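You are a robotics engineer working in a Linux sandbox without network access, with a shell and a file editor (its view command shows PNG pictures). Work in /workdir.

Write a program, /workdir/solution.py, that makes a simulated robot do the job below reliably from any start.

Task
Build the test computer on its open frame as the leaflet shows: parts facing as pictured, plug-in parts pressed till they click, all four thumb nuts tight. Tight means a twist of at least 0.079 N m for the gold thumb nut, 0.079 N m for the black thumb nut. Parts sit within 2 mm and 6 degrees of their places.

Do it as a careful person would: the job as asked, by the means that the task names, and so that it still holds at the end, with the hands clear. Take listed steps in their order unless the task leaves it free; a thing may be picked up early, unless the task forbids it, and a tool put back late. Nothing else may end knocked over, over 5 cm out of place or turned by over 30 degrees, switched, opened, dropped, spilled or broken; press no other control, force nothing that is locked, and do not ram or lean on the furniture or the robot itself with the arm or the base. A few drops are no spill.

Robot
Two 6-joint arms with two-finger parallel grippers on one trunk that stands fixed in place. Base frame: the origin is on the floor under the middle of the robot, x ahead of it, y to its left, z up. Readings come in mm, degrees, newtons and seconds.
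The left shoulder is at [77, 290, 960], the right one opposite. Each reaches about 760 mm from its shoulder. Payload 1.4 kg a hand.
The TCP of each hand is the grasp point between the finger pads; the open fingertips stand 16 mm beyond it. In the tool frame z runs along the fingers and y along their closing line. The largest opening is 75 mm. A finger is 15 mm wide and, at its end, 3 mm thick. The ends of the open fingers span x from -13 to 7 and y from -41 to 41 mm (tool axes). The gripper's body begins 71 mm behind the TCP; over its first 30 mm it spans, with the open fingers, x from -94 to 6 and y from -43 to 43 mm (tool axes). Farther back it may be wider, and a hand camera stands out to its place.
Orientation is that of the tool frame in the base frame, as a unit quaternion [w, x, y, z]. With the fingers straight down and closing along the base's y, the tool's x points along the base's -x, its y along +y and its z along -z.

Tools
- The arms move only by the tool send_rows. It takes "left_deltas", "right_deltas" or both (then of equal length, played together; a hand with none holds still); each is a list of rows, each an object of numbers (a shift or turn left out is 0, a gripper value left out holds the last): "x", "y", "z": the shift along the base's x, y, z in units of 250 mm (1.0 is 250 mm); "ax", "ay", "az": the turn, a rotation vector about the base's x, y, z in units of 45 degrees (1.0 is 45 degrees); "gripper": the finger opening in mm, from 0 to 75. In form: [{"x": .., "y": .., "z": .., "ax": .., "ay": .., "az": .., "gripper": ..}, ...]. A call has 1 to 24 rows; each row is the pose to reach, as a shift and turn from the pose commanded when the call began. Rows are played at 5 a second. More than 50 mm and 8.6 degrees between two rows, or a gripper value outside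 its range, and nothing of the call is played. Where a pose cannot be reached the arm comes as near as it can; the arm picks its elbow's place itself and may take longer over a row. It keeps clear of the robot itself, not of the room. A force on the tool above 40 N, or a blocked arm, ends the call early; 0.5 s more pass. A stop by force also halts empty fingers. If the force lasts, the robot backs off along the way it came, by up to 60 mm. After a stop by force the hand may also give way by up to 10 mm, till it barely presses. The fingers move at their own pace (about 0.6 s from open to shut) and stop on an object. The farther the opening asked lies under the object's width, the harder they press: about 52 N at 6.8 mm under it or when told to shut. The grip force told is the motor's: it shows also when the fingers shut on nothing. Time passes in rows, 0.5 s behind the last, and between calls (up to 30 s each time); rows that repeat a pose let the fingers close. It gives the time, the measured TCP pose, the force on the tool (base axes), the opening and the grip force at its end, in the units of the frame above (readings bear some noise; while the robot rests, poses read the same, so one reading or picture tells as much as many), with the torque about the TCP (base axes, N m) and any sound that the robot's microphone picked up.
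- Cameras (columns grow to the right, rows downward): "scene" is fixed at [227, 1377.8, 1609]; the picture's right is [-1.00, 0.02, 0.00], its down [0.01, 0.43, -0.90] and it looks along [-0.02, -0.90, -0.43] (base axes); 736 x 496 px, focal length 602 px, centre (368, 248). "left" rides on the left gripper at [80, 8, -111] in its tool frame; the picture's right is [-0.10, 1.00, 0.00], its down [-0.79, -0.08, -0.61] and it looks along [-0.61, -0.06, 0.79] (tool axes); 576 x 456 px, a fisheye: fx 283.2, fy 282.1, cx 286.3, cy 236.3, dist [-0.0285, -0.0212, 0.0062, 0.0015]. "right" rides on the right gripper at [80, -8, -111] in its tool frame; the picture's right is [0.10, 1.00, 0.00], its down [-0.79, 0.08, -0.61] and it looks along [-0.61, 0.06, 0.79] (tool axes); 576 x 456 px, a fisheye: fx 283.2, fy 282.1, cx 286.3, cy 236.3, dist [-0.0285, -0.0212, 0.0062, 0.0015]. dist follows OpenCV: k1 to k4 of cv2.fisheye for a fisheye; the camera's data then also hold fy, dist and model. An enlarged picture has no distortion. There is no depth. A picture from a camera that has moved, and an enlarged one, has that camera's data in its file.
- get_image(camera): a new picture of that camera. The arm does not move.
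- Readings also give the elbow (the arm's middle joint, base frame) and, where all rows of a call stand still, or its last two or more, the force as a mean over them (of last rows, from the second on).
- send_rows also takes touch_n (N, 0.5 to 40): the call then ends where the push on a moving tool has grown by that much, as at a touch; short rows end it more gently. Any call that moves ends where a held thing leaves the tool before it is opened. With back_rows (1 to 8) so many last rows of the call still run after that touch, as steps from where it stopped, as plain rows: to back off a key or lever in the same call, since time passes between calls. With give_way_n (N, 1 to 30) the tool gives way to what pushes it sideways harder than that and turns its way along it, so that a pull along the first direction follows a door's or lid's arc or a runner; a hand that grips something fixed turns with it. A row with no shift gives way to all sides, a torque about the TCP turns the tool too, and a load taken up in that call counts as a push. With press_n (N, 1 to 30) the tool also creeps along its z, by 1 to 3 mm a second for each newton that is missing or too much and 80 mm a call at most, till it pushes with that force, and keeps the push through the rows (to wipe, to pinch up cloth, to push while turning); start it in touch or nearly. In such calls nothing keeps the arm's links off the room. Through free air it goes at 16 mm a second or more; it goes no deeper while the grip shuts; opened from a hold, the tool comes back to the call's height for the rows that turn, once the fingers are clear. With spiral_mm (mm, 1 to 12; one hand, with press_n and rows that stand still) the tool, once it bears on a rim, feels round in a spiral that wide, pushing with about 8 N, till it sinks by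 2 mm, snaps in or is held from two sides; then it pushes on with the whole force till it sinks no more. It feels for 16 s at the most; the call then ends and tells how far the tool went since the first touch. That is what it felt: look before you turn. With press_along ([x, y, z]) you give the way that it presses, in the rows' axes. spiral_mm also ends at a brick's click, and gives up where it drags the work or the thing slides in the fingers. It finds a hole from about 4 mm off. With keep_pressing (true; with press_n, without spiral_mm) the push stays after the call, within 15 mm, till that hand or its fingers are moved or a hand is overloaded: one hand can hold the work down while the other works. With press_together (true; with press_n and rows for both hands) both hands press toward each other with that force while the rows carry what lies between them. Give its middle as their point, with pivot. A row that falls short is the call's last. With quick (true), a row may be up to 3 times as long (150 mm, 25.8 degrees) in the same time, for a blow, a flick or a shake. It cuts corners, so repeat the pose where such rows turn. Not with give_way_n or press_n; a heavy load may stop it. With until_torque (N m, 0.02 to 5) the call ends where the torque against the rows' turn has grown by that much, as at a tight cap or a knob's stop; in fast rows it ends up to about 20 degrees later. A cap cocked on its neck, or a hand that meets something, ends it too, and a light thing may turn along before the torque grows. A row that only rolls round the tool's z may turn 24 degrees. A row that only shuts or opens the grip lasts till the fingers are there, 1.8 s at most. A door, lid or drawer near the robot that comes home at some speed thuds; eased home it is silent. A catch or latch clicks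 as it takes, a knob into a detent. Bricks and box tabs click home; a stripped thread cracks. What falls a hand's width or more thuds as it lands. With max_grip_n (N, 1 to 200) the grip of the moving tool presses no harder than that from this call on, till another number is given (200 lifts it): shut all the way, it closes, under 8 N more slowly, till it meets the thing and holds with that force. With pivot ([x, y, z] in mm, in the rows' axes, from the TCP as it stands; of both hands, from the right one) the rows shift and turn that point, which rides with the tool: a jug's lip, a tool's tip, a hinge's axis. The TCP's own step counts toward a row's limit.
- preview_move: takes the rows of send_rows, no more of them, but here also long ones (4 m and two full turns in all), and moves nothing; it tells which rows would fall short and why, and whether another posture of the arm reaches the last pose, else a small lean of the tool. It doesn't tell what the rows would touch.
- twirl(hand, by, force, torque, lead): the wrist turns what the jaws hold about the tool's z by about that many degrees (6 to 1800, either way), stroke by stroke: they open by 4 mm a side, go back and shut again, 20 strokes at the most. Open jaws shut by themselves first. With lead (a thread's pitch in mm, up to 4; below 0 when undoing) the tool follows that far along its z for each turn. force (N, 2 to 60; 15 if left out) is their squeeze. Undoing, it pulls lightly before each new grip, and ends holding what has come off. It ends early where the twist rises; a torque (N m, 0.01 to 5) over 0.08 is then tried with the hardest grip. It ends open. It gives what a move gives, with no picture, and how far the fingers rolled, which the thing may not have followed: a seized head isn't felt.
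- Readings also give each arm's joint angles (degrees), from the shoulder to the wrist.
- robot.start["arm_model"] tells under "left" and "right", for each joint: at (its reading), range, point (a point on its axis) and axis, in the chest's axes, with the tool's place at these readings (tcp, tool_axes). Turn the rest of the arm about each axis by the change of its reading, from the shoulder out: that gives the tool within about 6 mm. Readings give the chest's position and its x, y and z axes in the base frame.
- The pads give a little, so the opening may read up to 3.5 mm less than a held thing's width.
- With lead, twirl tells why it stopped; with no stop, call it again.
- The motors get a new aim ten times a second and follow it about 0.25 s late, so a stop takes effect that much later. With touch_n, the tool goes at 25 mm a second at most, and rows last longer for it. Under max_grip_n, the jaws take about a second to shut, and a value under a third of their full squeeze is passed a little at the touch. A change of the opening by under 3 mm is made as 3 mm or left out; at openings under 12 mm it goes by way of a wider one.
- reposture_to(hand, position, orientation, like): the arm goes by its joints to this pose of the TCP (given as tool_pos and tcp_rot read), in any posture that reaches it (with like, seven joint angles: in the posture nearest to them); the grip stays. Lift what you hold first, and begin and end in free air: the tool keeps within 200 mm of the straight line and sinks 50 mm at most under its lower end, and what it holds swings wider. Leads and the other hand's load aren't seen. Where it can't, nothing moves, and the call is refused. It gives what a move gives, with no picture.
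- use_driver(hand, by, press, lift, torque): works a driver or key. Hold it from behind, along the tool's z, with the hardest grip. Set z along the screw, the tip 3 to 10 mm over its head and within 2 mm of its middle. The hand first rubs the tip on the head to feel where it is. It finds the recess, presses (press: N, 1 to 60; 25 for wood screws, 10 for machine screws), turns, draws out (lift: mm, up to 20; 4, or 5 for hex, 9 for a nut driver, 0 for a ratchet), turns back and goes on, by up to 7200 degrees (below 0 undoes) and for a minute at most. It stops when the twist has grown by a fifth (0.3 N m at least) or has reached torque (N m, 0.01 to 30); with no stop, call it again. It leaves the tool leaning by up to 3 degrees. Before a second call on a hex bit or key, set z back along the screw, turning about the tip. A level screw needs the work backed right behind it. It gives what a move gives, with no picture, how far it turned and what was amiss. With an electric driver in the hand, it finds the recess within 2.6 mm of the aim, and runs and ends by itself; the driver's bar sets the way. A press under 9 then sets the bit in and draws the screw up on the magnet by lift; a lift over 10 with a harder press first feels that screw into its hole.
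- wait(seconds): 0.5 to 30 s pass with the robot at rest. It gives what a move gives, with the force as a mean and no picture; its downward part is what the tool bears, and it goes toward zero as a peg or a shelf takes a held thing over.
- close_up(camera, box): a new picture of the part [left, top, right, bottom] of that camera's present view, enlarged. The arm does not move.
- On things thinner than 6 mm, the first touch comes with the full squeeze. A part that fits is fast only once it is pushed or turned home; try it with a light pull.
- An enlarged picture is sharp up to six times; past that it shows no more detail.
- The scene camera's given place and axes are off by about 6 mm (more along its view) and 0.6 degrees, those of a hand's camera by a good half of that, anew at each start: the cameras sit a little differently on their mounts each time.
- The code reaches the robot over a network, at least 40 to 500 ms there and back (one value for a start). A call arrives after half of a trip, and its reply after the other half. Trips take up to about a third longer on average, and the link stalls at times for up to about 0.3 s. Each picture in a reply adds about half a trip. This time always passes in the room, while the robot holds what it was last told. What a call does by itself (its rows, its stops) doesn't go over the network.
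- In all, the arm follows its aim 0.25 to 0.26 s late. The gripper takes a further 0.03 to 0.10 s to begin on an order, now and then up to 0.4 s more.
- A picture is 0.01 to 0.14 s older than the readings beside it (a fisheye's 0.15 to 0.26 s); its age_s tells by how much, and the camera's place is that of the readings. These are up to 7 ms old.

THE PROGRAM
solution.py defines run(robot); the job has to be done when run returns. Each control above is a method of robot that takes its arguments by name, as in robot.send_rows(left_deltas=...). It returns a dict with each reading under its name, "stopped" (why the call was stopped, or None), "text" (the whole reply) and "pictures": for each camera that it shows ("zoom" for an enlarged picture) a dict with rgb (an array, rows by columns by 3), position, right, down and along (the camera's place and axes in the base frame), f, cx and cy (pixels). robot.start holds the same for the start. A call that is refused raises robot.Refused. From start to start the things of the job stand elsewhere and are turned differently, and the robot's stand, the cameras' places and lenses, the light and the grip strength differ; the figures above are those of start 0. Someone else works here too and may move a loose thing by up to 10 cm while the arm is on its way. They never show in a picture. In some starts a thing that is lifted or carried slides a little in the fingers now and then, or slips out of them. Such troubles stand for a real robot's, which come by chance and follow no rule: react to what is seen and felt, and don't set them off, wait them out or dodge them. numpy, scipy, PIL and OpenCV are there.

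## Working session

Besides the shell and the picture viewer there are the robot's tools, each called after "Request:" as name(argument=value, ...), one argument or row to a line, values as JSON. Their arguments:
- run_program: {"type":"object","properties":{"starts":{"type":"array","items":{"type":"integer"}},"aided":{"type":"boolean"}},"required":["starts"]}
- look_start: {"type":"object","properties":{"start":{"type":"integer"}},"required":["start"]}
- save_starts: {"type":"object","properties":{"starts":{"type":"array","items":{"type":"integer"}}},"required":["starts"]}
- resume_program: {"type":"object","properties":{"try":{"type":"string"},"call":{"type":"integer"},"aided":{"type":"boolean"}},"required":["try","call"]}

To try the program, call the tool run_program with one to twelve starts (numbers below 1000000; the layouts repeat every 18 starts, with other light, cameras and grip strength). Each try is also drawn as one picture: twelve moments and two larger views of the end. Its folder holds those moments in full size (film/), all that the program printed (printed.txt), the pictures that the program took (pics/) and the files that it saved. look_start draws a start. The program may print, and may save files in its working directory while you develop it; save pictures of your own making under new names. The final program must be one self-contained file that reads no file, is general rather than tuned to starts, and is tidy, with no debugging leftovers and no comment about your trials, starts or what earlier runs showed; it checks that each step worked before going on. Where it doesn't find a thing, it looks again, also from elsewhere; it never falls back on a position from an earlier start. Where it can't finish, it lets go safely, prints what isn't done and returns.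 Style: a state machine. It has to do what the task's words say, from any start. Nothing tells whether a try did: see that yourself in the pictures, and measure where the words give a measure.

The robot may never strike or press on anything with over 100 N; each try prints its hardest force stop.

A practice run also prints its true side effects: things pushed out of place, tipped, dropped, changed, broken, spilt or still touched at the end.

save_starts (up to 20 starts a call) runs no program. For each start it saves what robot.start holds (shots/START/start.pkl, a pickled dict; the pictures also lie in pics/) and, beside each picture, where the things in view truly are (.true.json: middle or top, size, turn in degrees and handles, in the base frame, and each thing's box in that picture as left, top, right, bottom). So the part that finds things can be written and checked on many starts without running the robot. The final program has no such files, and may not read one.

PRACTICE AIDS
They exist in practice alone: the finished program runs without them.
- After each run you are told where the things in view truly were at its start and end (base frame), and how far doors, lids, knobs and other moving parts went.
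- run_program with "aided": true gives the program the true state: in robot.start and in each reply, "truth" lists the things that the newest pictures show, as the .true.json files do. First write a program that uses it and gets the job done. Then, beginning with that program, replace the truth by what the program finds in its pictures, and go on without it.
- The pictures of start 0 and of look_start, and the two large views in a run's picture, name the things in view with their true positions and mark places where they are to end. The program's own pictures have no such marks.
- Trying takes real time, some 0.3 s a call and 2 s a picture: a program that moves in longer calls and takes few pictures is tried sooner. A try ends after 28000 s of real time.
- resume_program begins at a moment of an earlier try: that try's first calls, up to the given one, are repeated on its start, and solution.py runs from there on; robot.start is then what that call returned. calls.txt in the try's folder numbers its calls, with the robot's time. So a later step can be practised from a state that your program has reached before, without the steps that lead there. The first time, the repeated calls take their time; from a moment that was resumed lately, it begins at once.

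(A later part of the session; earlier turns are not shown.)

```bash
cd /workdir; cat src/j_job.py; cat src/d_parts.py
```

```text
# ------------------------------------------------------------------- the job

class Job:
    """The build as a state machine. Each state is a method that gives the name of the next one."""

    PATIENCE, PRESSES = 12, 6

    def __init__(self, robot):
        self.robot, self.scene = robot, Scene(robot)
        self.skills = Skills(self.scene)
        self.planner, self.arms = self.skills.planner, self.scene.arms
        self.steps = seats(self.scene.computer)
        self.goal = self.thing = self.move = self.hand = self.berth = self.failed = None
        self.pulls, self.lookouts, self.coaxings, self.examinations, self.start_afresh = 8, -1, 0, 0, False
        self.state, self.troubles, self.searches = "survey", 0, 0
        self.shunned, self.set_aside, self.pressed_again = [], [], []

    def advance(self):
        try:
            self.state = getattr(self, self.state)()
        except Exception as trouble:
            print(f"Trouble in '{self.state}': {trouble}")
            trace("why", trouble, (Trouble, self.robot.Refused))
            self.troubles, self.failed = self.troubles + 1, self.state
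            self.state = "recover" if self.troubles < self.PATIENCE else "finish"

    def survey(self):
        for arm in self.arms:
            self.skills.park(arm)
        for arm, outlook in itertools.product(self.arms, OUTLOOKS):
            self.skills.look_from(arm, outlook, first=True)
        return "choose"

    def choose(self):
        """Takes up the next step of the leaflet, once the frame stands within easy reach."""
        if self.loosened():
            return "press_again"
        if not self.steps:
            return "finish"
        self.goal = self.steps[0]
        if self.scene.computer.local is None or (self.searches < 3 and self.strays()):
            return "search"
        if self.lookouts < 2 * len(NOOKS) - 1 and len(self.scene.placed()) < len(self.scene.things):
            return "search"
        if any(arm.load and (self.start_afresh or not self.pulls and arm.load.name != self.goal.name) for arm in self.arms):
            self.goal = Aside(None)
            return self.decide([])
        self.start_afresh = False
        if self.pulls:
            return "arrange"
        things = [thing for thing in self.scene.named(self.goal.name) if thing.local is not None]
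        for thing in things:
            if thing.hand is None and not (thing.certain or lies_flat(thing) or self.examinations > 6):
                self.thing = thing
                return "examine"
            if thing.hand is None and gap(thing.pose, self.skills.place(self.goal))[0] < 9 + self.goal.rim * self.goal.plugged:
                self.thing = thing
                if self.goal.screwed or self.goal.fast:
                    return "accept" if self.goal.fast else "tighten"
                self.goal.align(thing)
                across, heights = self.skills.miss(thing, self.goal)
                if self.goal.plugged and self.goal.holds(norm(across), *heights) and self.goal.presses < self.PRESSES:
                    return "press"
        return self.decide(things) if things else "search"

    def unclicked(self):
        """How many of the fitted plug-in parts have not clicked, or have popped out again."""
        return sum(seat.plugged for seat in self.scene.fitted) - self.scene.ear.clicks

    def loosened(self):
        """Whether a fitted part has popped out and the hands are free to see to it."""
        free = self.scene.computer.local is not None and not any(arm.load for arm in self.arms)
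        return free and self.scene.ear.popped is not None and self.unclicked() > 0 and len(self.pressed_again) < 10

    def strays(self):
        """The things that have gone missing since they were seen."""
        return [thing for thing in self.scene.things if thing.local is None and thing.last is not None]

    def decide(self, things):
        """Plans for the one of some things that is easiest to bring to the goal."""
        held = [arm.load for arm in self.arms if arm.load is not None]
        moves = [(self.planner.plan(thing, self.goal, self.shunned), thing) for thing in held or things]
        self.move, self.thing = min(moves, key=lambda entry: entry[0].cost if entry[0] else np.inf)
        trace("choose", self.thing.name, *((self.move.action, self.move.arm.side, self.move.cost, self.move.opening, (self.move.place @ self.move.grasp)[:3, 2], self.move.place[:3, 3]) if self.move else ()))
        return self.move.action if self.move else "shed" if held else "coax"

    def arrange(self):
        """Clears the way for the frame and plans the next pull at it."""
        computer = self.scene.computer
        self.berth = self.planner.berth() if self.berth is None else self.berth
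        lane = self.planner.lane(self.berth, 22.0)
        things = [thing for thing in self.scene.placed() if thing is not computer and self.scene.is_loose(thing)
                  and lane.distance(apply(thing.pose, thing.shape.corners)).min() <= (-22.0 if thing.shape.radius > 40 else 0.0)]
        if self.planner.remoteness(computer.pose, self.berth) > (25.0 if self.berth[0, 3] < 460 else 12.0) or any(arm.load for arm in self.arms):
            if things and self.troubles < 3 or any(arm.load for arm in self.arms):
                self.goal = Aside(Relief([(lane, pose()), *self.planner.reserved()]))
                return self.decide(things)
            self.move = self.planner.pull(self.berth)
            trace("pull", gap(computer.pose, self.berth), *((self.move.arm.side, self.move.shift, self.move.grasp[:3, 3]) if self.move else ()))
            if self.move is not None:
                self.pulls -= 1
                return "draw"
        self.pulls = 0
        return "choose"

    def draw(self):
        self.skills.draw(self.move)
        return "choose"

    def search(self):
        """Looks round for what is missing: first where a thing was last, then from another place each time."""
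        self.searches += 1
        if self.searches > 44:
            raise Trouble(f"no {self.goal.name} is to be seen")
        if self.strays() and self.searches % 12 in (1, 2):
            self.skills.look_over(self.strays()[0], (0, 50, -50)[self.searches % 3])
        else:
            self.lookouts += 1
            rounds, k = divmod(self.lookouts // 2, len(NOOKS + OUTLOOKS))
            (x, y, z), yaw, pitch = (NOOKS + OUTLOOKS)[k]
            self.skills.look_from(self.arms[self.lookouts % 2], ((x, y - 25 * (rounds % 3), z), yaw + 15 * (rounds % 3), pitch))
        return "choose"

    def examine(self):
        """Finds out which way round the fan stands."""
        self.examinations += 1
        self.skills.examine(self.thing, (30, 0, -30)[self.examinations % 3])
        return "choose"

    def coax(self):
        """Plans for a thing that no grasp fits."""
        self.coaxings += 1
        self.move = Coaxer(self.planner).plan(self.thing) if self.thing.hand is None and self.coaxings < 40 else None
        if self.move is None:
            return "make_room"
        trace("coax", self.thing.name, self.move.action, self.move.arm.side, self.move.cost, self.move.opening, self.move.shift, self.move.place[:3, 3])
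        return self.move.action

    def make_room(self):
        """Sets aside the nearest part that hems a thing in."""
        def apart(other):
            return other.shape.distance(apply(inverse(other.pose) @ self.thing.pose, self.thing.shape.corners)).min()

        others = [other for other in self.scene.placed() if other not in (self.thing, self.scene.computer, *self.set_aside)]
        for other in sorted(others, key=apart) if self.thing.hand is None else ():
            self.move = self.planner.plan(other, Aside(None), self.shunned) if apart(other) < 45 else None
            if self.move is not None:
                self.thing = other
                self.set_aside.append(other)
                return "pick"
        raise Trouble(f"the {self.thing.name} cannot be got hold of")

    def drag(self):
        self.skills.drag(self.move, self.thing)
        return "choose"

    def shove(self):
        self.skills.shove(self.move, self.thing)
        return "choose"

    def tip_up(self):
        self.skills.tip_up(self.move, self.thing)
        return "choose"

    def pick(self):
        self.skills.pick(self.move, self.thing)
        return "choose"

    def put_down(self):
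        self.skills.put_down(self.move)
        return "choose"

    def shed(self):
        self.skills.shed(next(arm for arm in self.arms if arm.load))
        return "choose"

    def hand_over(self):
        self.skills.hand_over(self.move, self.thing)
        return "choose"

    def deliver(self):
        if isinstance(self.goal, Aside):
            return "put_down"
        self.goal.local, self.hand = inverse(self.scene.computer.pose) @ self.move.place, self.move.arm
        if self.goal.screwed:
            self.skills.fasten(self.move, self.goal)
            return "tighten"
        self.goal.presses = 0
        self.skills.fit(self.move, self.goal)
        return "check"

    def tighten(self):
        self.hand = self.skills.tighten(self.thing, self.goal)
        return "check"

    def check(self):
        """A part is done when it is seen in its place and, if it is to, has clicked or got tight."""
        seat = self.goal
        across, low, high = self.skills.inspect(self.hand, self.thing, seat)
        if seat.plugged and not seat.fast and seat.holds(across, low, high) and seat.presses < self.PRESSES:
            weak = seat.forces and seat.hardest < max(seat.forces)
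            if seat.name == "fan" and seat.presses == 2:
                self.thing.certain = False
                return "choose"
            return "refit" if weak and low > 4.0 and not seat.presses else "press"
        if not seat.fast and (across > 2.0 or high > min(2.0, 0.52 * seat.rim) or low + high > seat.rim):
            if across == np.inf:
                self.thing.forget()
            raise Trouble(f"the {self.thing.name} does not sit right")
        return "accept"

    def accept(self):
        self.skills.join(self.thing, self.steps.pop(0))
        self.troubles, self.searches, self.coaxings, self.shunned, self.set_aside = 0, 0, 0, [], []
        return "choose"

    def refit(self):
        self.goal.presses += 1
        self.move = self.planner.plan(self.thing, self.goal)
        if self.move is not None:
            self.hand = self.move.arm
            self.skills.refit(self.move, self.thing, self.goal)
        return "check" if self.thing.local is not None else "choose"

    def press(self):
        if self.loosened():
            return "press_again"
        try:
            self.hand = self.skills.press(self.thing, self.goal)
        finally:
            self.goal.presses += 1
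        return "check"

    def press_again(self):
        """Presses the fitted part that is most likely the one that has popped out."""
        def unlikeliness(seat):
            top = apply(self.skills.place(seat), self.scene.fitted[seat].kind.crown)
            return norm(top - self.scene.ear.popped) + 60.0 * self.pressed_again.count(seat)

        seat = min((seat for seat in self.scene.fitted if seat.plugged), key=unlikeliness)
        seat.presses = min(self.pressed_again.count(seat), 2)
        self.pressed_again.append(seat)
        self.skills.press_again(seat)
        if self.unclicked() <= 0:
            self.pressed_again = []
        return "choose"

    def recover(self):
        """Gets the hands clear and has the next try go another way."""
        if self.move is not None and self.failed in ("pick", "hand_over", "draw"):
            self.shunned.append((self.move.arm, self.move.grasp))
        for arm in self.arms:
            self.skills.get_clear(arm)
            with contextlib.suppress(self.robot.Refused):
                arm.restate()
        self.start_afresh = self.troubles % 2 == 0
        if any(arm.load and not self.scene.look_at(arm, arm.load, SLIDING, SLIPPED, 0.33 + 0.12 * self.start_afresh) for arm in self.arms):
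            return "shed"
        lying = self.thing is not None and self.thing.local is not None and self.thing.hand is None
        return "review" if lying and self.failed in ("pick", "drag", "shove", "tip_up", "make_room") else "choose"

    def review(self):
        """Looks what a mishap has done to a thing and its neighbours. A small thing that nothing fits is made out afresh."""
        self.scene.distrust(self.thing.middle)
        if self.failed == "make_room" and self.thing.shape.radius < 20:
            self.thing.forget()
        self.skills.look_over(self.thing, (0, 40, -40)[self.troubles % 3])
        stubborn = self.failed == "pick" and self.troubles % 3 == 0 and self.thing.local is not None
        return "coax" if stubborn and self.scene.is_loose(self.thing) else "choose"

    def finish(self):
        """Leaves the hands empty and clear of everything."""
        for arm in sorted(self.arms, key=lambda arm: arm.load is None):
                if self.steps:
                    self.skills.get_clear(arm)
                if arm.load is not None:
                    self.skills.lay_down(arm)
                self.skills.park(arm)
        for step in self.steps:
            print(f"Not done: the {step.name}")
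        if self.unclicked() > 0:
            print(f"Not done: {self.unclicked()} of the plug-in parts sit in their sockets but were not heard to click home")


def run(robot):
    job = Job(robot)
    while job.state is not None:
        job.advance()


# --------------------------------------------------------------------- kinds

class Pinch:
    """Two opposite faces for the fingers: their middle, the direction across them, their measures and a cost."""

    def __init__(self, middle, across, width, length, height, bites=(7.0, 13.0, 22.0), up=UP, cost=0.0):
        self.middle, self.across, self.width, self.cost = np.array(middle, float), np.array(across, float), width, cost
        self.face = np.array([np.cross(up, across), up], float)
        self.size, self.bites = np.array([length, height], float), bites


class Mark:
    """A telling colour of a shape, where it is and about how much of it shows."""

    def __init__(self, shape, colour):
        marked = [solid for solid in shape.solids if np.abs(solid.colour - colour).max() < 25]
        areas = np.array([ConvexHull(solid.corners).area for solid in marked])
        self.colour, self.patch = colour, min(areas.sum() / 4, 1.5 * shape.radius ** 2)
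        self.at = marked[areas.argmax()].corners.mean(0) if areas.max() > 0.4 * areas.sum() else shape.middle


class Kind:
    """A sort of thing: its shape, telling colours, weight in newtons, how often it repeats round z and where to press it."""

    def __init__(self, shape, colours, weight, pinches=(), repeats=1, centre=None, rests=None, crown=(0, 0), bored=False):
        self.shape, self.weight, self.pinches, self.repeats, self.bored = shape, weight, pinches, repeats, bored
        self.marks = [Mark(shape, colour) for colour in np.reshape(colours, (-1, 3)).astype(float)]
        self.centre = shape.middle if centre is None else np.array(centre, float)
        self.rests = rests or self.find_rests()
        above = np.array([(*crown, 150.0)]) + [(x, y, 0) for x in (-3, 0, 3) for y in (-3, 0, 3)]
        self.crown = np.array([*crown, 150 - min(150, *(shape.cast(point, -UP[None])[0][0] for point in above))])

    def skin(self):
        """Points on its outside, for checking that it is carried clear."""
        hull = ConvexHull(self.shape.corners)
        sides = self.shape.corners[np.vstack([hull.simplices[:, :2], hull.simplices[:, 1:], hull.simplices[:, ::2]])]
        points = np.vstack([self.shape.corners[hull.vertices], points_along(sides, 6.0)[0]])
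        return points[spaced(points, range(len(points)), 9.0, 400)]

    def stands(self):
        """The poses in which it may be left. A small thing may also be left leaning, to fall onto its foot."""
        turns = [pose(axes=rz(angle)) for angle in range(0, 360, 360 // min(self.repeats, 4))]
        stands = [rest @ each for rest in self.rests for each in ([pose()] if rest[2, 2] > 0.99 else turns) if rest[2, 2] > -0.9]
        leaning = [pose(axes=turn(21.0 * rz(angle)[:, 0])) for angle in range(0, 360, 90) if self.shape.radius < 20]
        return stands, [raised(frame, -apply(frame, self.shape.corners)[:, 2].min()) for frame in leaning]

    def find_rests(self):
        """The poses in which it lies firmly on a level top, upright ones first."""
        hull = ConvexHull(self.shape.corners)
        rests, seen = [], []
        for plane in sorted(hull.equations, key=lambda plane: plane[2]):
            down = plane[:3]
            key = np.r_[down[2], math.hypot(*down[:2]) * np.exp(1j * self.repeats * math.atan2(down[1], down[0]))]
            if any(np.abs(key - other).max() < 0.1 for other in seen):
                continue
            hinge = np.cross(down, -UP) if abs(down[2]) < 0.9999 else np.array([1.0, 0.0, 0.0])
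            rest = pose(axes=turn(unit(hinge) * math.degrees(math.acos(np.clip(-down[2], -1, 1)))))
            centre, corners = apply(rest, self.centre), apply(rest, self.shape.corners)
            floor = corners[:, 2].min()
            foot = cv2.convexHull(corners[corners[:, 2] < floor + 0.1, :2].astype(np.float32))
            if cv2.pointPolygonTest(foot, tuple(centre[:2]), True) > 0.09 * (centre[2] - floor):
                seen.append(key)
                rests.append(shifted(rest, (-centre[0], -centre[1], -floor)))
        return rests


ALONG_X, ALONG_Y = (1, 0, 0), (0, 1, 0)


def square_pinches(width, zs):
    return [Pinch((0, 0, sum(zs) / 2), across, width, width, zs[1] - zs[0]) for across in (ALONG_X, ALONG_Y)]


def nut_kind(colour, knurl, top):
    pinches = [Pinch((0, 0, 6.8), rz(angle)[:, 0], 13.5, 13.5, 13.5, (7.0, 10.0)) for angle in range(0, 180, 15)]
    return Kind(nut_model(knurl, top), colour, 0.1, pinches, 16, bored=True)


def catalogue():
    spacers = [Pinch((x, y, PLATE_TOP + 5), rz(angle)[:, 0], 8.5, 9, 10, (7.5,)) for x, y in STUDS for angle in (0, 60, 120)]
    board = [Pinch((-53.5, 0, 3.5), ry(-lean)[:, 0], 27.3, 50, 7, (6.0 - 0.28 * lean,), ry(-lean)[:, 2], 5.0 * lean) for lean in (0, 3, 5)]
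    cooler = [Pinch((0, 0, 70.6), ALONG_X, 35.8, 79.8, 70.3), *square_pinches(37, (0, 13)),
              *(Pinch((0, y, 70.6), UP, 70.3, 50, 35.8, (5.7,), ALONG_X, 2.0) for y in (-6, 0, 6)),
              *(Pinch((x, side * 41.8, 39), ALONG_Y, 3, 26, 14, (10.0, 12.0)) for x in (-28, -30, -32) for side in (1, -1))]
    card = [Pinch((-11, 7.5, 41), ALONG_Y, 16.7, 109, 50), Pinch((-11, 8.3, 41.1), UP, 49.8, 50, 15, (11.0,), ALONG_Y),
            Pinch((0, 0, 34), UP, 68, 50, 3.4, (6.2,), ALONG_Y)]
    processor = [*(Pinch((0, 0, 2.3), across, 40, 26, 4.7, (4.0,)) for across in (ALONG_X, ALONG_Y)),
                 Pinch((0, 0, 2.35), UP, 4.7, 37, 37, (11.0,), ALONG_X)]
    contact_frame = [Pinch((0, 0, 3.5), ALONG_X, 54, 50, 7, (6.0, 8.0)),
                     *(Pinch((0, side * 45, 3.5), ALONG_X, 18, 12, 7, (6.0, 8.0)) for side in (1, -1)),
                     *(Pinch((side * 23, 0, 3.5), UP, 7, 50, 8, (9.0,), ALONG_X) for side in (1, -1))]
    return {
        "frame": Kind(frame_model(), (60, 61, 61), 24.0, spacers),
        "mainboard": Kind(board_model(), GREEN, 3.4, board, centre=(15, 0, 5)),
        "gold nut": nut_kind(GOLD, GOLD, GOLD),
        "black nut": nut_kind(BLACK, (27, 29, 30), (46, 48, 48)),
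        "processor": Kind(processor_model(), (SILVER, GREEN, SCARLET), 0.3, processor),
        "contact frame": Kind(contact_frame_model(), RED, 0.3, contact_frame, 2),
        "heat sink": Kind(heat_sink_model(), (34, 57, 96), 0.1, square_pinches(20, (0, 17.9)), 4, (0, 0, 7)),
        "power module": Kind(power_model(), ((175, 148, 50), GREY), 0.3, [Pinch((-8, 0.2, 24), ALONG_Y, 8.1, 30, 25),
                                                                          Pinch((0, 0, 5.5), ALONG_X, 50, 8, 11, (6.5,))]),
        "memory": Kind(memory_model(), (94, 72, 140), 0.3, [Pinch((0, 0, 20), ALONG_X, 7, 129, 24),
                                                            Pinch((0, 0, 16.4), UP, 32.8, 50, 6.8, (5.8,), ALONG_X)]),
        "cooler": Kind(cooler_model(), (COPPER, BLACK), 2.5, cooler, centre=(-3, 0, 52)),
        "fan": Kind(fan_model(), (46, 48, 48), 0.8, [Pinch((0, 0, 0), ALONG_X, 25, 80, 80)],
                    rests=[*(pose((0, 0, 40), rx(roll)) for roll in (0, 90, -90, 180)), *(pose((0, 0, 12.5), ry(tilt)) for tilt in (90, -90))]),
        "button": Kind(button_model(), BLACK, 0.1, square_pinches(16, (0.8, 17.1)), 4),
        "drive": Kind(drive_model(), (70, 126, 130), 0.6, [Pinch((0, 0, 50), ALONG_Y, 7, 70, 100),
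                                                           Pinch((0, 0, 40), ALONG_X, 70, 7, 50, (6.0,))]),
        "card": Kind(card_model(), ((128, 60, 62), BLACK), 1.5, card, crown=(0, 9.5)),
    }
```

```bash
cd /workdir; cat src/f_arm.py; cat /tmp/t1.py /tmp/t2.py
```

```text
# ---------------------------------------------------------------------- arms

SHUT_TIPS = oblong((-5.9, 6.6), (-2.8, 2.8), TIP)


class Trouble(Exception):
    """A step did not go as it should."""


class Ear:
    """Counts the push fits that have clicked home and not popped out again, and keeps where a hand was at the last pop."""

    def __init__(self):
        self.clicks, self.popped = 0, None


class Arm:
    """One arm. Poses given to it are true ones: it allows for calibration, friction, load and soft joints."""

    STIFFNESS = np.array([80.0, 80.0, 80.0, 10.0, 10.0, 10.0]) * 1000 * np.pi / 180
    LAG = np.array([0.25, 0.75, 0.6, 0.55, 0.45, 0.33])
    RUN_UP = np.array([0.35, 0.8, 0.8, 0.8, 0.7, 0.7])
    PACE = np.array([0.2, 0.12, 0.12, 0.16, 0.2, 1.0])

    def __init__(self, robot, side, belief, ear):
        self.robot, self.side, self.chain, self.ear = robot, side, Chain(side), ear
        self.posture, self.clicked = Posture(np.zeros(6), np.zeros(6)), False
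        self.note(robot.start)
        self.aim = self.posture.q.copy()
        self.lens = View(robot.start["pictures"][side])
        self.calibration = Calibration(self.chain, inverse(self.chain.tool(self.aim)) @ self.lens.read, belief)
        self.leads = np.array([-self.LAG, self.LAG])
        self.resting = self.chain.joints(pose((350, 430 * self.chain.mirror, 1000), hand_axes(10 * self.chain.mirror, 8)))
        self.goal, self.load, self.gain, self.oriented, self.watching = self.aim.copy(), None, np.ones(3), False, False

    @property
    def tool(self):
        return self.calibration.tool(self.posture)

    @property
    def eye(self):
        return self.calibration.eye(self.posture)

    def note(self, reply):
        w, x, y, z = reply[self.side + "_tcp_rot"]
        self.posture.q = self.chain.joints(pose(reply[self.side + "_tool_pos"], Rotation.from_quat((x, y, z, w)).as_matrix()))
        self.opening, self.force = reply[self.side + "_gripper_width"], np.array(reply[self.side + "_ft_force"])
        self.moment = np.array(reply[self.side + "_moment"])
        self.reply, self.heard = reply, " ".join(line for line in reply["text"].splitlines() if line.startswith("heard"))
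        for sound in re.findall("click|snap|pop", self.heard):
            self.clicked = sound != "pop"
            self.ear.clicks += 1 if self.clicked else -1
            self.ear.popped = self.ear.popped if self.clicked else self.tool[:3, 3]

    def picture(self, box=None):
        """A picture, or an enlarged part of one, taken while the arm is at rest."""
        for _ in range(4):
            if box is None:
                picture = self.robot.get_image(camera=self.side)["pictures"][self.side]
            else:
                picture = self.robot.close_up(camera=self.side, box=[float(edge) for edge in box])["pictures"]["zoom"]
            view, before = View(picture, gain=self.gain), self.posture.q
            self.posture.q = self.chain.joints(view.read @ inverse(self.calibration.mount))
            if np.abs(self.posture.q - before).max() < 0.4:
                break
            trace("swinging", self.posture.q - before)
        self.calibration.wander(1.0)
        view.eye = self.eye
        return view

    def yielding(self, q, force, point):
        """Degrees that the joints give way to a force at a point in the tool frame."""
        points, hinges, tool = self.chain.links(q)
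        return (np.cross(apply(tool, point) - points, force) * hinges).sum(1) / self.STIFFNESS

    def command(self, q, way):
        """The joint command under which the arm stops at q when it comes from a given side."""
        aim = q + self.leads.mean(0) + way * (self.leads[1] - self.leads[0]) / 2
        if self.load is not None:
            aim = aim + self.yielding(q, UP * self.load.kind.weight, apply(self.load.local, self.load.kind.centre))
        return aim

    def play(self, aims, opening=None, **options):
        """Sends joint commands as rows."""
        aims = [np.clip(aim, np.maximum(JOINT_LOW, (-180, -180, LEAST_BEND - 6.0, -180, -180, -180)) + 0.1, JOINT_HIGH - 0.1) for aim in aims]
        longest = np.array([46.0, 8.2]) * (3 if options.get("quick") else 1)
        tools = [self.chain.tool(aim) for aim in (self.aim, *aims)]
        counts = [math.floor((gap(a, b) / longest).max()) + 1 for a, b in zip(tools, tools[1:])]
        aims = [aim for a, b, count in zip([self.aim, *aims], aims, counts) for aim in np.linspace(a, b, count + 1)[1:]]
        while aims:
            part, aims, start = aims[:24], aims[24:], self.chain.tool(self.aim)
            steps = [np.r_[(tool[:3, 3] - start[:3, 3]) / 250, turn_of(tool[:3, :3] @ start[:3, :3].T) / 45]
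                     for tool in map(self.chain.tool, part)]
            rows = [dict(zip(("x", "y", "z", "ax", "ay", "az"), map(float, step))) for step in steps]
            if opening is not None:
                rows[0]["gripper"] = opening
            self.note(self.robot.send_rows(**{self.side + "_deltas": rows}, **options))
            self.calibration.wander(np.abs(part[-1] - self.aim).max())
            for aim in part:
                self.posture.trend = np.clip(self.posture.trend + (aim - self.aim) / self.LAG, -1, 1)
                self.aim = aim
            if self.reply["stopped"] or "out of reach" in self.reply["text"]:
                reason = self.reply["stopped"] or "out of reach"
                self.relax()
                raise Trouble(f"the {self.side} arm was stopped: {reason}")

    def relax(self):
        """Makes the present pose the commanded one."""
        self.aim, self.goal = self.posture.q.copy(), self.posture.q.copy()
        self.restate()

    def restate(self):
        """Names the commanded pose outright, since rows only ever add to it."""
        tool = self.chain.tool(self.aim)
        x, y, z, w = Rotation.from_matrix(tool[:3, :3]).as_quat()
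        self.note(self.robot.reposture_to(hand=self.side, position=tool[:3, 3].tolist(), orientation=[w, x, y, z]))

    def timed(self, aims, speed):
        """Rows along a string of commands, of so many millimetres at most, that go gently at the ends and near full stretch."""
        aims = np.array([self.aim, *aims])
        shares = np.linspace(0, 1, 9)[1:, None]
        fine = np.vstack([aims[:1], *(a + shares * (b - a) for a, b in zip(aims, aims[1:]))])
        tools = [self.chain.tool(q) for q in fine]
        steps = np.c_[[gap(a, b) for a, b in zip(tools, tools[1:])], np.abs(np.diff(fine, axis=0))]
        limits = np.r_[speed, min(7.5, speed / 3), np.maximum(speed * self.PACE, 1.5)]
        stretched = steps[:, 4] / np.interp(fine[1:, 2], (30, 55), (1.1, 5.0))
        clock = np.cumsum(np.r_[0.0, np.maximum((steps / limits).max(1), stretched) + 1e-9])
        count = math.ceil(clock[-1]) + 2
        pace = np.minimum(np.minimum(np.arange(1, count + 1), np.arange(count, 0, -1)), 3.0)
        pace = np.full(count, 1.0) if count < 5 else pace
        while clock[-1] * pace.max() / pace.sum() > 1.0:
            pace = np.insert(pace, len(pace) // 2, pace.max())
        moments = np.cumsum(pace) / pace.sum() * clock[-1]
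        rows = np.stack([np.interp(moments, clock, joint) for joint in fine.T], 1)
        return [*rows, rows[-1]]

    def commands(self, path):
        """Commands for a string of joint positions, each leading in the direction in which the joint moves."""
        aims, way, last = [], self.posture.trend, self.goal
        for q in path:
            way = np.clip(way + (q - last) / 0.1, -1, 1)
            aims.append(self.command(q, way))
            last = q
        return aims

    def follow(self, path, speed=40.0):
        rows = self.timed(self.commands(path), speed)
        self.play(rows + rows[-1:] * 2 * (speed > 20))
        self.goal = path[-1]

    def line(self, start, end):
        """Joint positions along the straight way between two poses."""
        count = math.ceil(max(gap(start, end)) / 8) + 1
        return [self.reaching(blend(start, end, share)) for share in np.linspace(0, 1, count + 1)[1:]]

    def reaching(self, tool):
        """The joint position for a pose. Where the arm is too short, the hand leans out about its own or its load's foot."""
        def leaning(angle):
            return self.calibration.exact(turned_about(tool, foot, turn(angle * axis)))

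        def spare(angle):
            q = leaning(angle)
            return min(q[2] - LEAST_BEND, JOINT_HIGH[3] - 1.0 - q[3])

        points = apply(tool, SHUT_TIPS if self.load is None else apply(self.load.local, self.load.shape.corners))
        foot, axis = points[points[:, 2] < points[:, 2].min() + 4.0].mean(0), unit(np.cross(tool[:3, 3] - self.chain.base, UP))
        return within_range(leaning(brentq(spare, 0.0, 30.0, xtol=0.02) if spare(0.0) < 0 < spare(30.0) else 0.0))

    def slide(self, tool, speed=12.0):
        self.follow(self.line(self.tool, tool), speed)

    def approach(self, tool, back):
        """Comes to a pose from a little way back, with every joint running up from a known side."""
        start = within_range(self.calibration.exact(shifted(tool, back)))
        step = self.calibration.exact(tool) - start
        way = np.where(np.abs(step) > 0.15, np.sign(step), (1, 1, 1, 1, 1, self.chain.mirror))
        q = self.calibration.exact(tool, way)
        behind = q - way * np.maximum(np.abs(step), self.RUN_UP)
        first, second, last = self.command(behind, -way), self.command(behind, way), self.command(q, way)
        count = max(4, math.ceil(norm(back) / 6))
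        rows = self.timed([first], 15.0) + [second + (last - second) * share for share in np.linspace(0, 1, count + 1)]
        self.play([*rows, last])
        self.goal = q
        if (self.tool - tool)[:3, 3] @ unit(back) < 2.5:
            self.learn_leads(q, (way > 0).astype(int))

    def learn_leads(self, q, side):
        effect = self.chain.jacobian(q) * np.repeat((1.0, 2.5), 3)[:, None]
        miss = np.clip(np.linalg.solve(effect.T @ effect + 0.8 * np.eye(6), effect.T @ effect @ (q - self.posture.q)), -1, 1)
        self.leads[side, np.arange(6)] += 0.5 * miss
        self.leads[1 - side, np.arange(6)] += 0.2 * miss
        self.leads = np.clip(self.leads, [-2.4 * self.LAG, 0 * self.LAG], [0 * self.LAG, 2.4 * self.LAG])

    def strength(self, q, point, way=-UP):
        """The hardest push at a point in the tool frame that the soft joints can keep up."""
        give = self.yielding(q, 20.0 * way, point)
        far, wide = gap(self.chain.tool(q), self.chain.tool(q + give))
        return 20.0 * min(112.0 / far, 18.5 / wide, 9.7 / abs(give[1]))

    def push(self, tool, force, point, rows=5):
        """Aims at a pose and leans toward it with a force that acts at a point in the tool frame."""
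        q = self.calibration.exact(tool)
        aim = self.command(q, np.zeros(6)) + self.yielding(q, force, point)
        far, wide = gap(self.chain.tool(self.aim), self.chain.tool(aim))
        rows = max(rows, math.ceil(max(far / 30, wide / 5)))
        self.play([self.aim + (aim - self.aim) * share for share in (*np.linspace(0, 1, rows + 1)[1:], 1.0)])
        self.goal = self.posture.q.copy()

    def thrust(self, tool, force, point):
        """Raises a push for a moment to more than the arm can keep up."""
        q = self.calibration.exact(tool)
        top = self.command(q, np.zeros(6)) + self.yielding(q, force, point)
        far, wide = gap(self.chain.tool(self.aim), self.chain.tool(top))
        rise = np.linspace(self.aim, top, math.ceil(max(far / 130, wide / 23)) + 1)
        self.play([*rise[1:], top, top, *rise[-2::-1], self.aim], quick=True)
        self.goal = self.posture.q.copy()

    def haul(self, path, force, point):
        """Moves along joint positions against a force."""
        forces = np.broadcast_to(force, (len(path), 3))
        aims = [aim + self.yielding(q, load, point) for aim, q, load in zip(self.commands(path), path, forces)]
        self.play(self.timed(aims, 6.0))
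        self.goal = self.posture.q.copy()

    def stir(self, tool, radius, force, point):
        """Presses down at a pose while going round it in ever smaller circles."""
        angles = np.radians(np.arange(0, 22 * 50, 50))
        ways = np.c_[np.cos(angles), np.sin(angles), 0 * angles]
        sizes = np.linspace(1.0, 0.25, len(ways))
        path = [self.calibration.exact(shifted(tool, radius * size * way)) for size, way in zip(sizes, ways)]
        forces = [force * (0.25 * size * np.cross(UP, way) - UP) for size, way in zip(sizes, ways)]
        aims = [aim + self.yielding(q, load, point) for aim, q, load in zip(self.commands(path), path, forces)]
        q = self.calibration.exact(tool)
        self.play([*aims, *[self.command(q, np.zeros(6)) + self.yielding(q, -force * UP, point)] * 2])
        self.goal = self.posture.q.copy()

    def spin(self, tool, angle, step, force=np.zeros(3), middle=None, opening=None):
        """Turns the hand from a pose about a vertical axis, by so many degrees a row, after setting the fingers."""
        count, middle = math.ceil(abs(angle) / step), tool[:3, 3] if middle is None else middle
        shares = np.r_[0.5, np.arange(1.5, count + 1), count + 1] / (count + 1)
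        path = [self.calibration.exact(turned_about(tool, middle, rz(angle * share))) for share in shares]
        aims = [aim + self.yielding(q, force, np.zeros(3)) for aim, q in zip(self.commands(path), path)]
        self.play([self.aim] * (opening is not None) + [*aims, aims[-1]], opening, quick=step > 7)
        self.goal = path[-1]

    def holds(self, width):
        """Whether the shut fingers stand far enough apart to have a thing of some width between them."""
        return self.opening > max(0.85 * width - 1.5, width - 7.0)

    def grip(self, opening):
        for _ in range(3):
            self.note(self.robot.send_rows(**{self.side + "_deltas": [{"gripper": float(np.clip(opening, 0, 75))}] * 2}))
            if not self.reply["stopped"]:
                return
            self.relax()


def drawn_in(q):
    """Joint positions with an overstretched elbow bent a little, without turning the hand."""
    short = np.maximum(LEAST_BEND - q[..., 2:3], 0.0)
    return q + short * (0, 0, 1, -1, 0, 0) + np.minimum(short, LEAST_BEND - STRAIGHT) / 2 * (0, -1, 0, 1, 0, 0)


def within_range(q):
    """The nearest joint position that the arm can take."""
    return np.clip(drawn_in(q), JOINT_LOW, JOINT_HIGH)
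exec(open('/workdir/dev/ck.py').read())
job=ck('066_start117',501)
S=job.scene; P=job.planner; t=job.thing
print(t.name,t.pose.round(2),lean(t.pose), BENCH_TOP)
print('grounded',S.grounded(t)[:3,3], apply(t.pose,t.shape.corners)[:,2].min())
g=grasps_of(t.kind); print(len(g.frames), np.unique(g.widths,return_counts=True))
place=S.grounded(t)
tools=place@g.frames
rel=S.relief(t); whole=S.relief()
down=tools[:,2,2]<-0.12
print('down',down.sum())
room=rel.room(tools,g.widths)
for w in np.unique(g.widths):
    k=down&(g.widths==w)
    print(w,k.sum(),(room[k]>=0).sum())
    pts=GLOVE.at(tools[k],g.widths[k]+5.4)
    d=(pts[...,2]-rel.heights(pts)).min(1)
    o=np.argsort(-d)[:6]
    print([(round(float(d[i]),1),tools[k][i][:3,2].round(2).tolist(), int(room[k][i])) for i in o])
c,r=P.standing_costs(g,place[None],rel,steep=.12); print(np.isfinite(c).sum())
c,r=P.taking_costs(g,place[None],rel,whole); print(np.isfinite(c).sum())
print(S.is_loose(t),[h[:3,3] for h in S.homes(t)])
exec(open('/workdir/dev/ck.py').read())
np.set_printoptions(precision=2,suppress=True,linewidth=150)
job=ck('066_start110',519)
S=job.scene; P=job.planner; t=job.thing; m=job.move; arm=m.arm
print(job.state,t.pose[:3,3],m.shift)
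tool=t.pose@m.grasp; print(tool, lean(tool))
for h in (30,14,4,-1): print(h,arm.calibration.exact(raised(tool,h)))
j2=ck('066_start110',527); t2=j2.thing; a2=j2.arms[0]
tool=t2.pose@m.grasp
print('after look',t2.pose[:3,3], S.bench.pose[:3,3], j2.scene.bench.pose[:3,3])
for h in (30,14,4,-1): print(h,a2.calibration.exact(raised(tool,h)), a2.reaching(raised(tool,h)))
print('now',a2.posture.q,a2.tool[:3,3],apply(a2.tool,(0,0,TIP)))
print(a2.calibration.values-arm.calibration.values)
print(a2.calibration.values)
```

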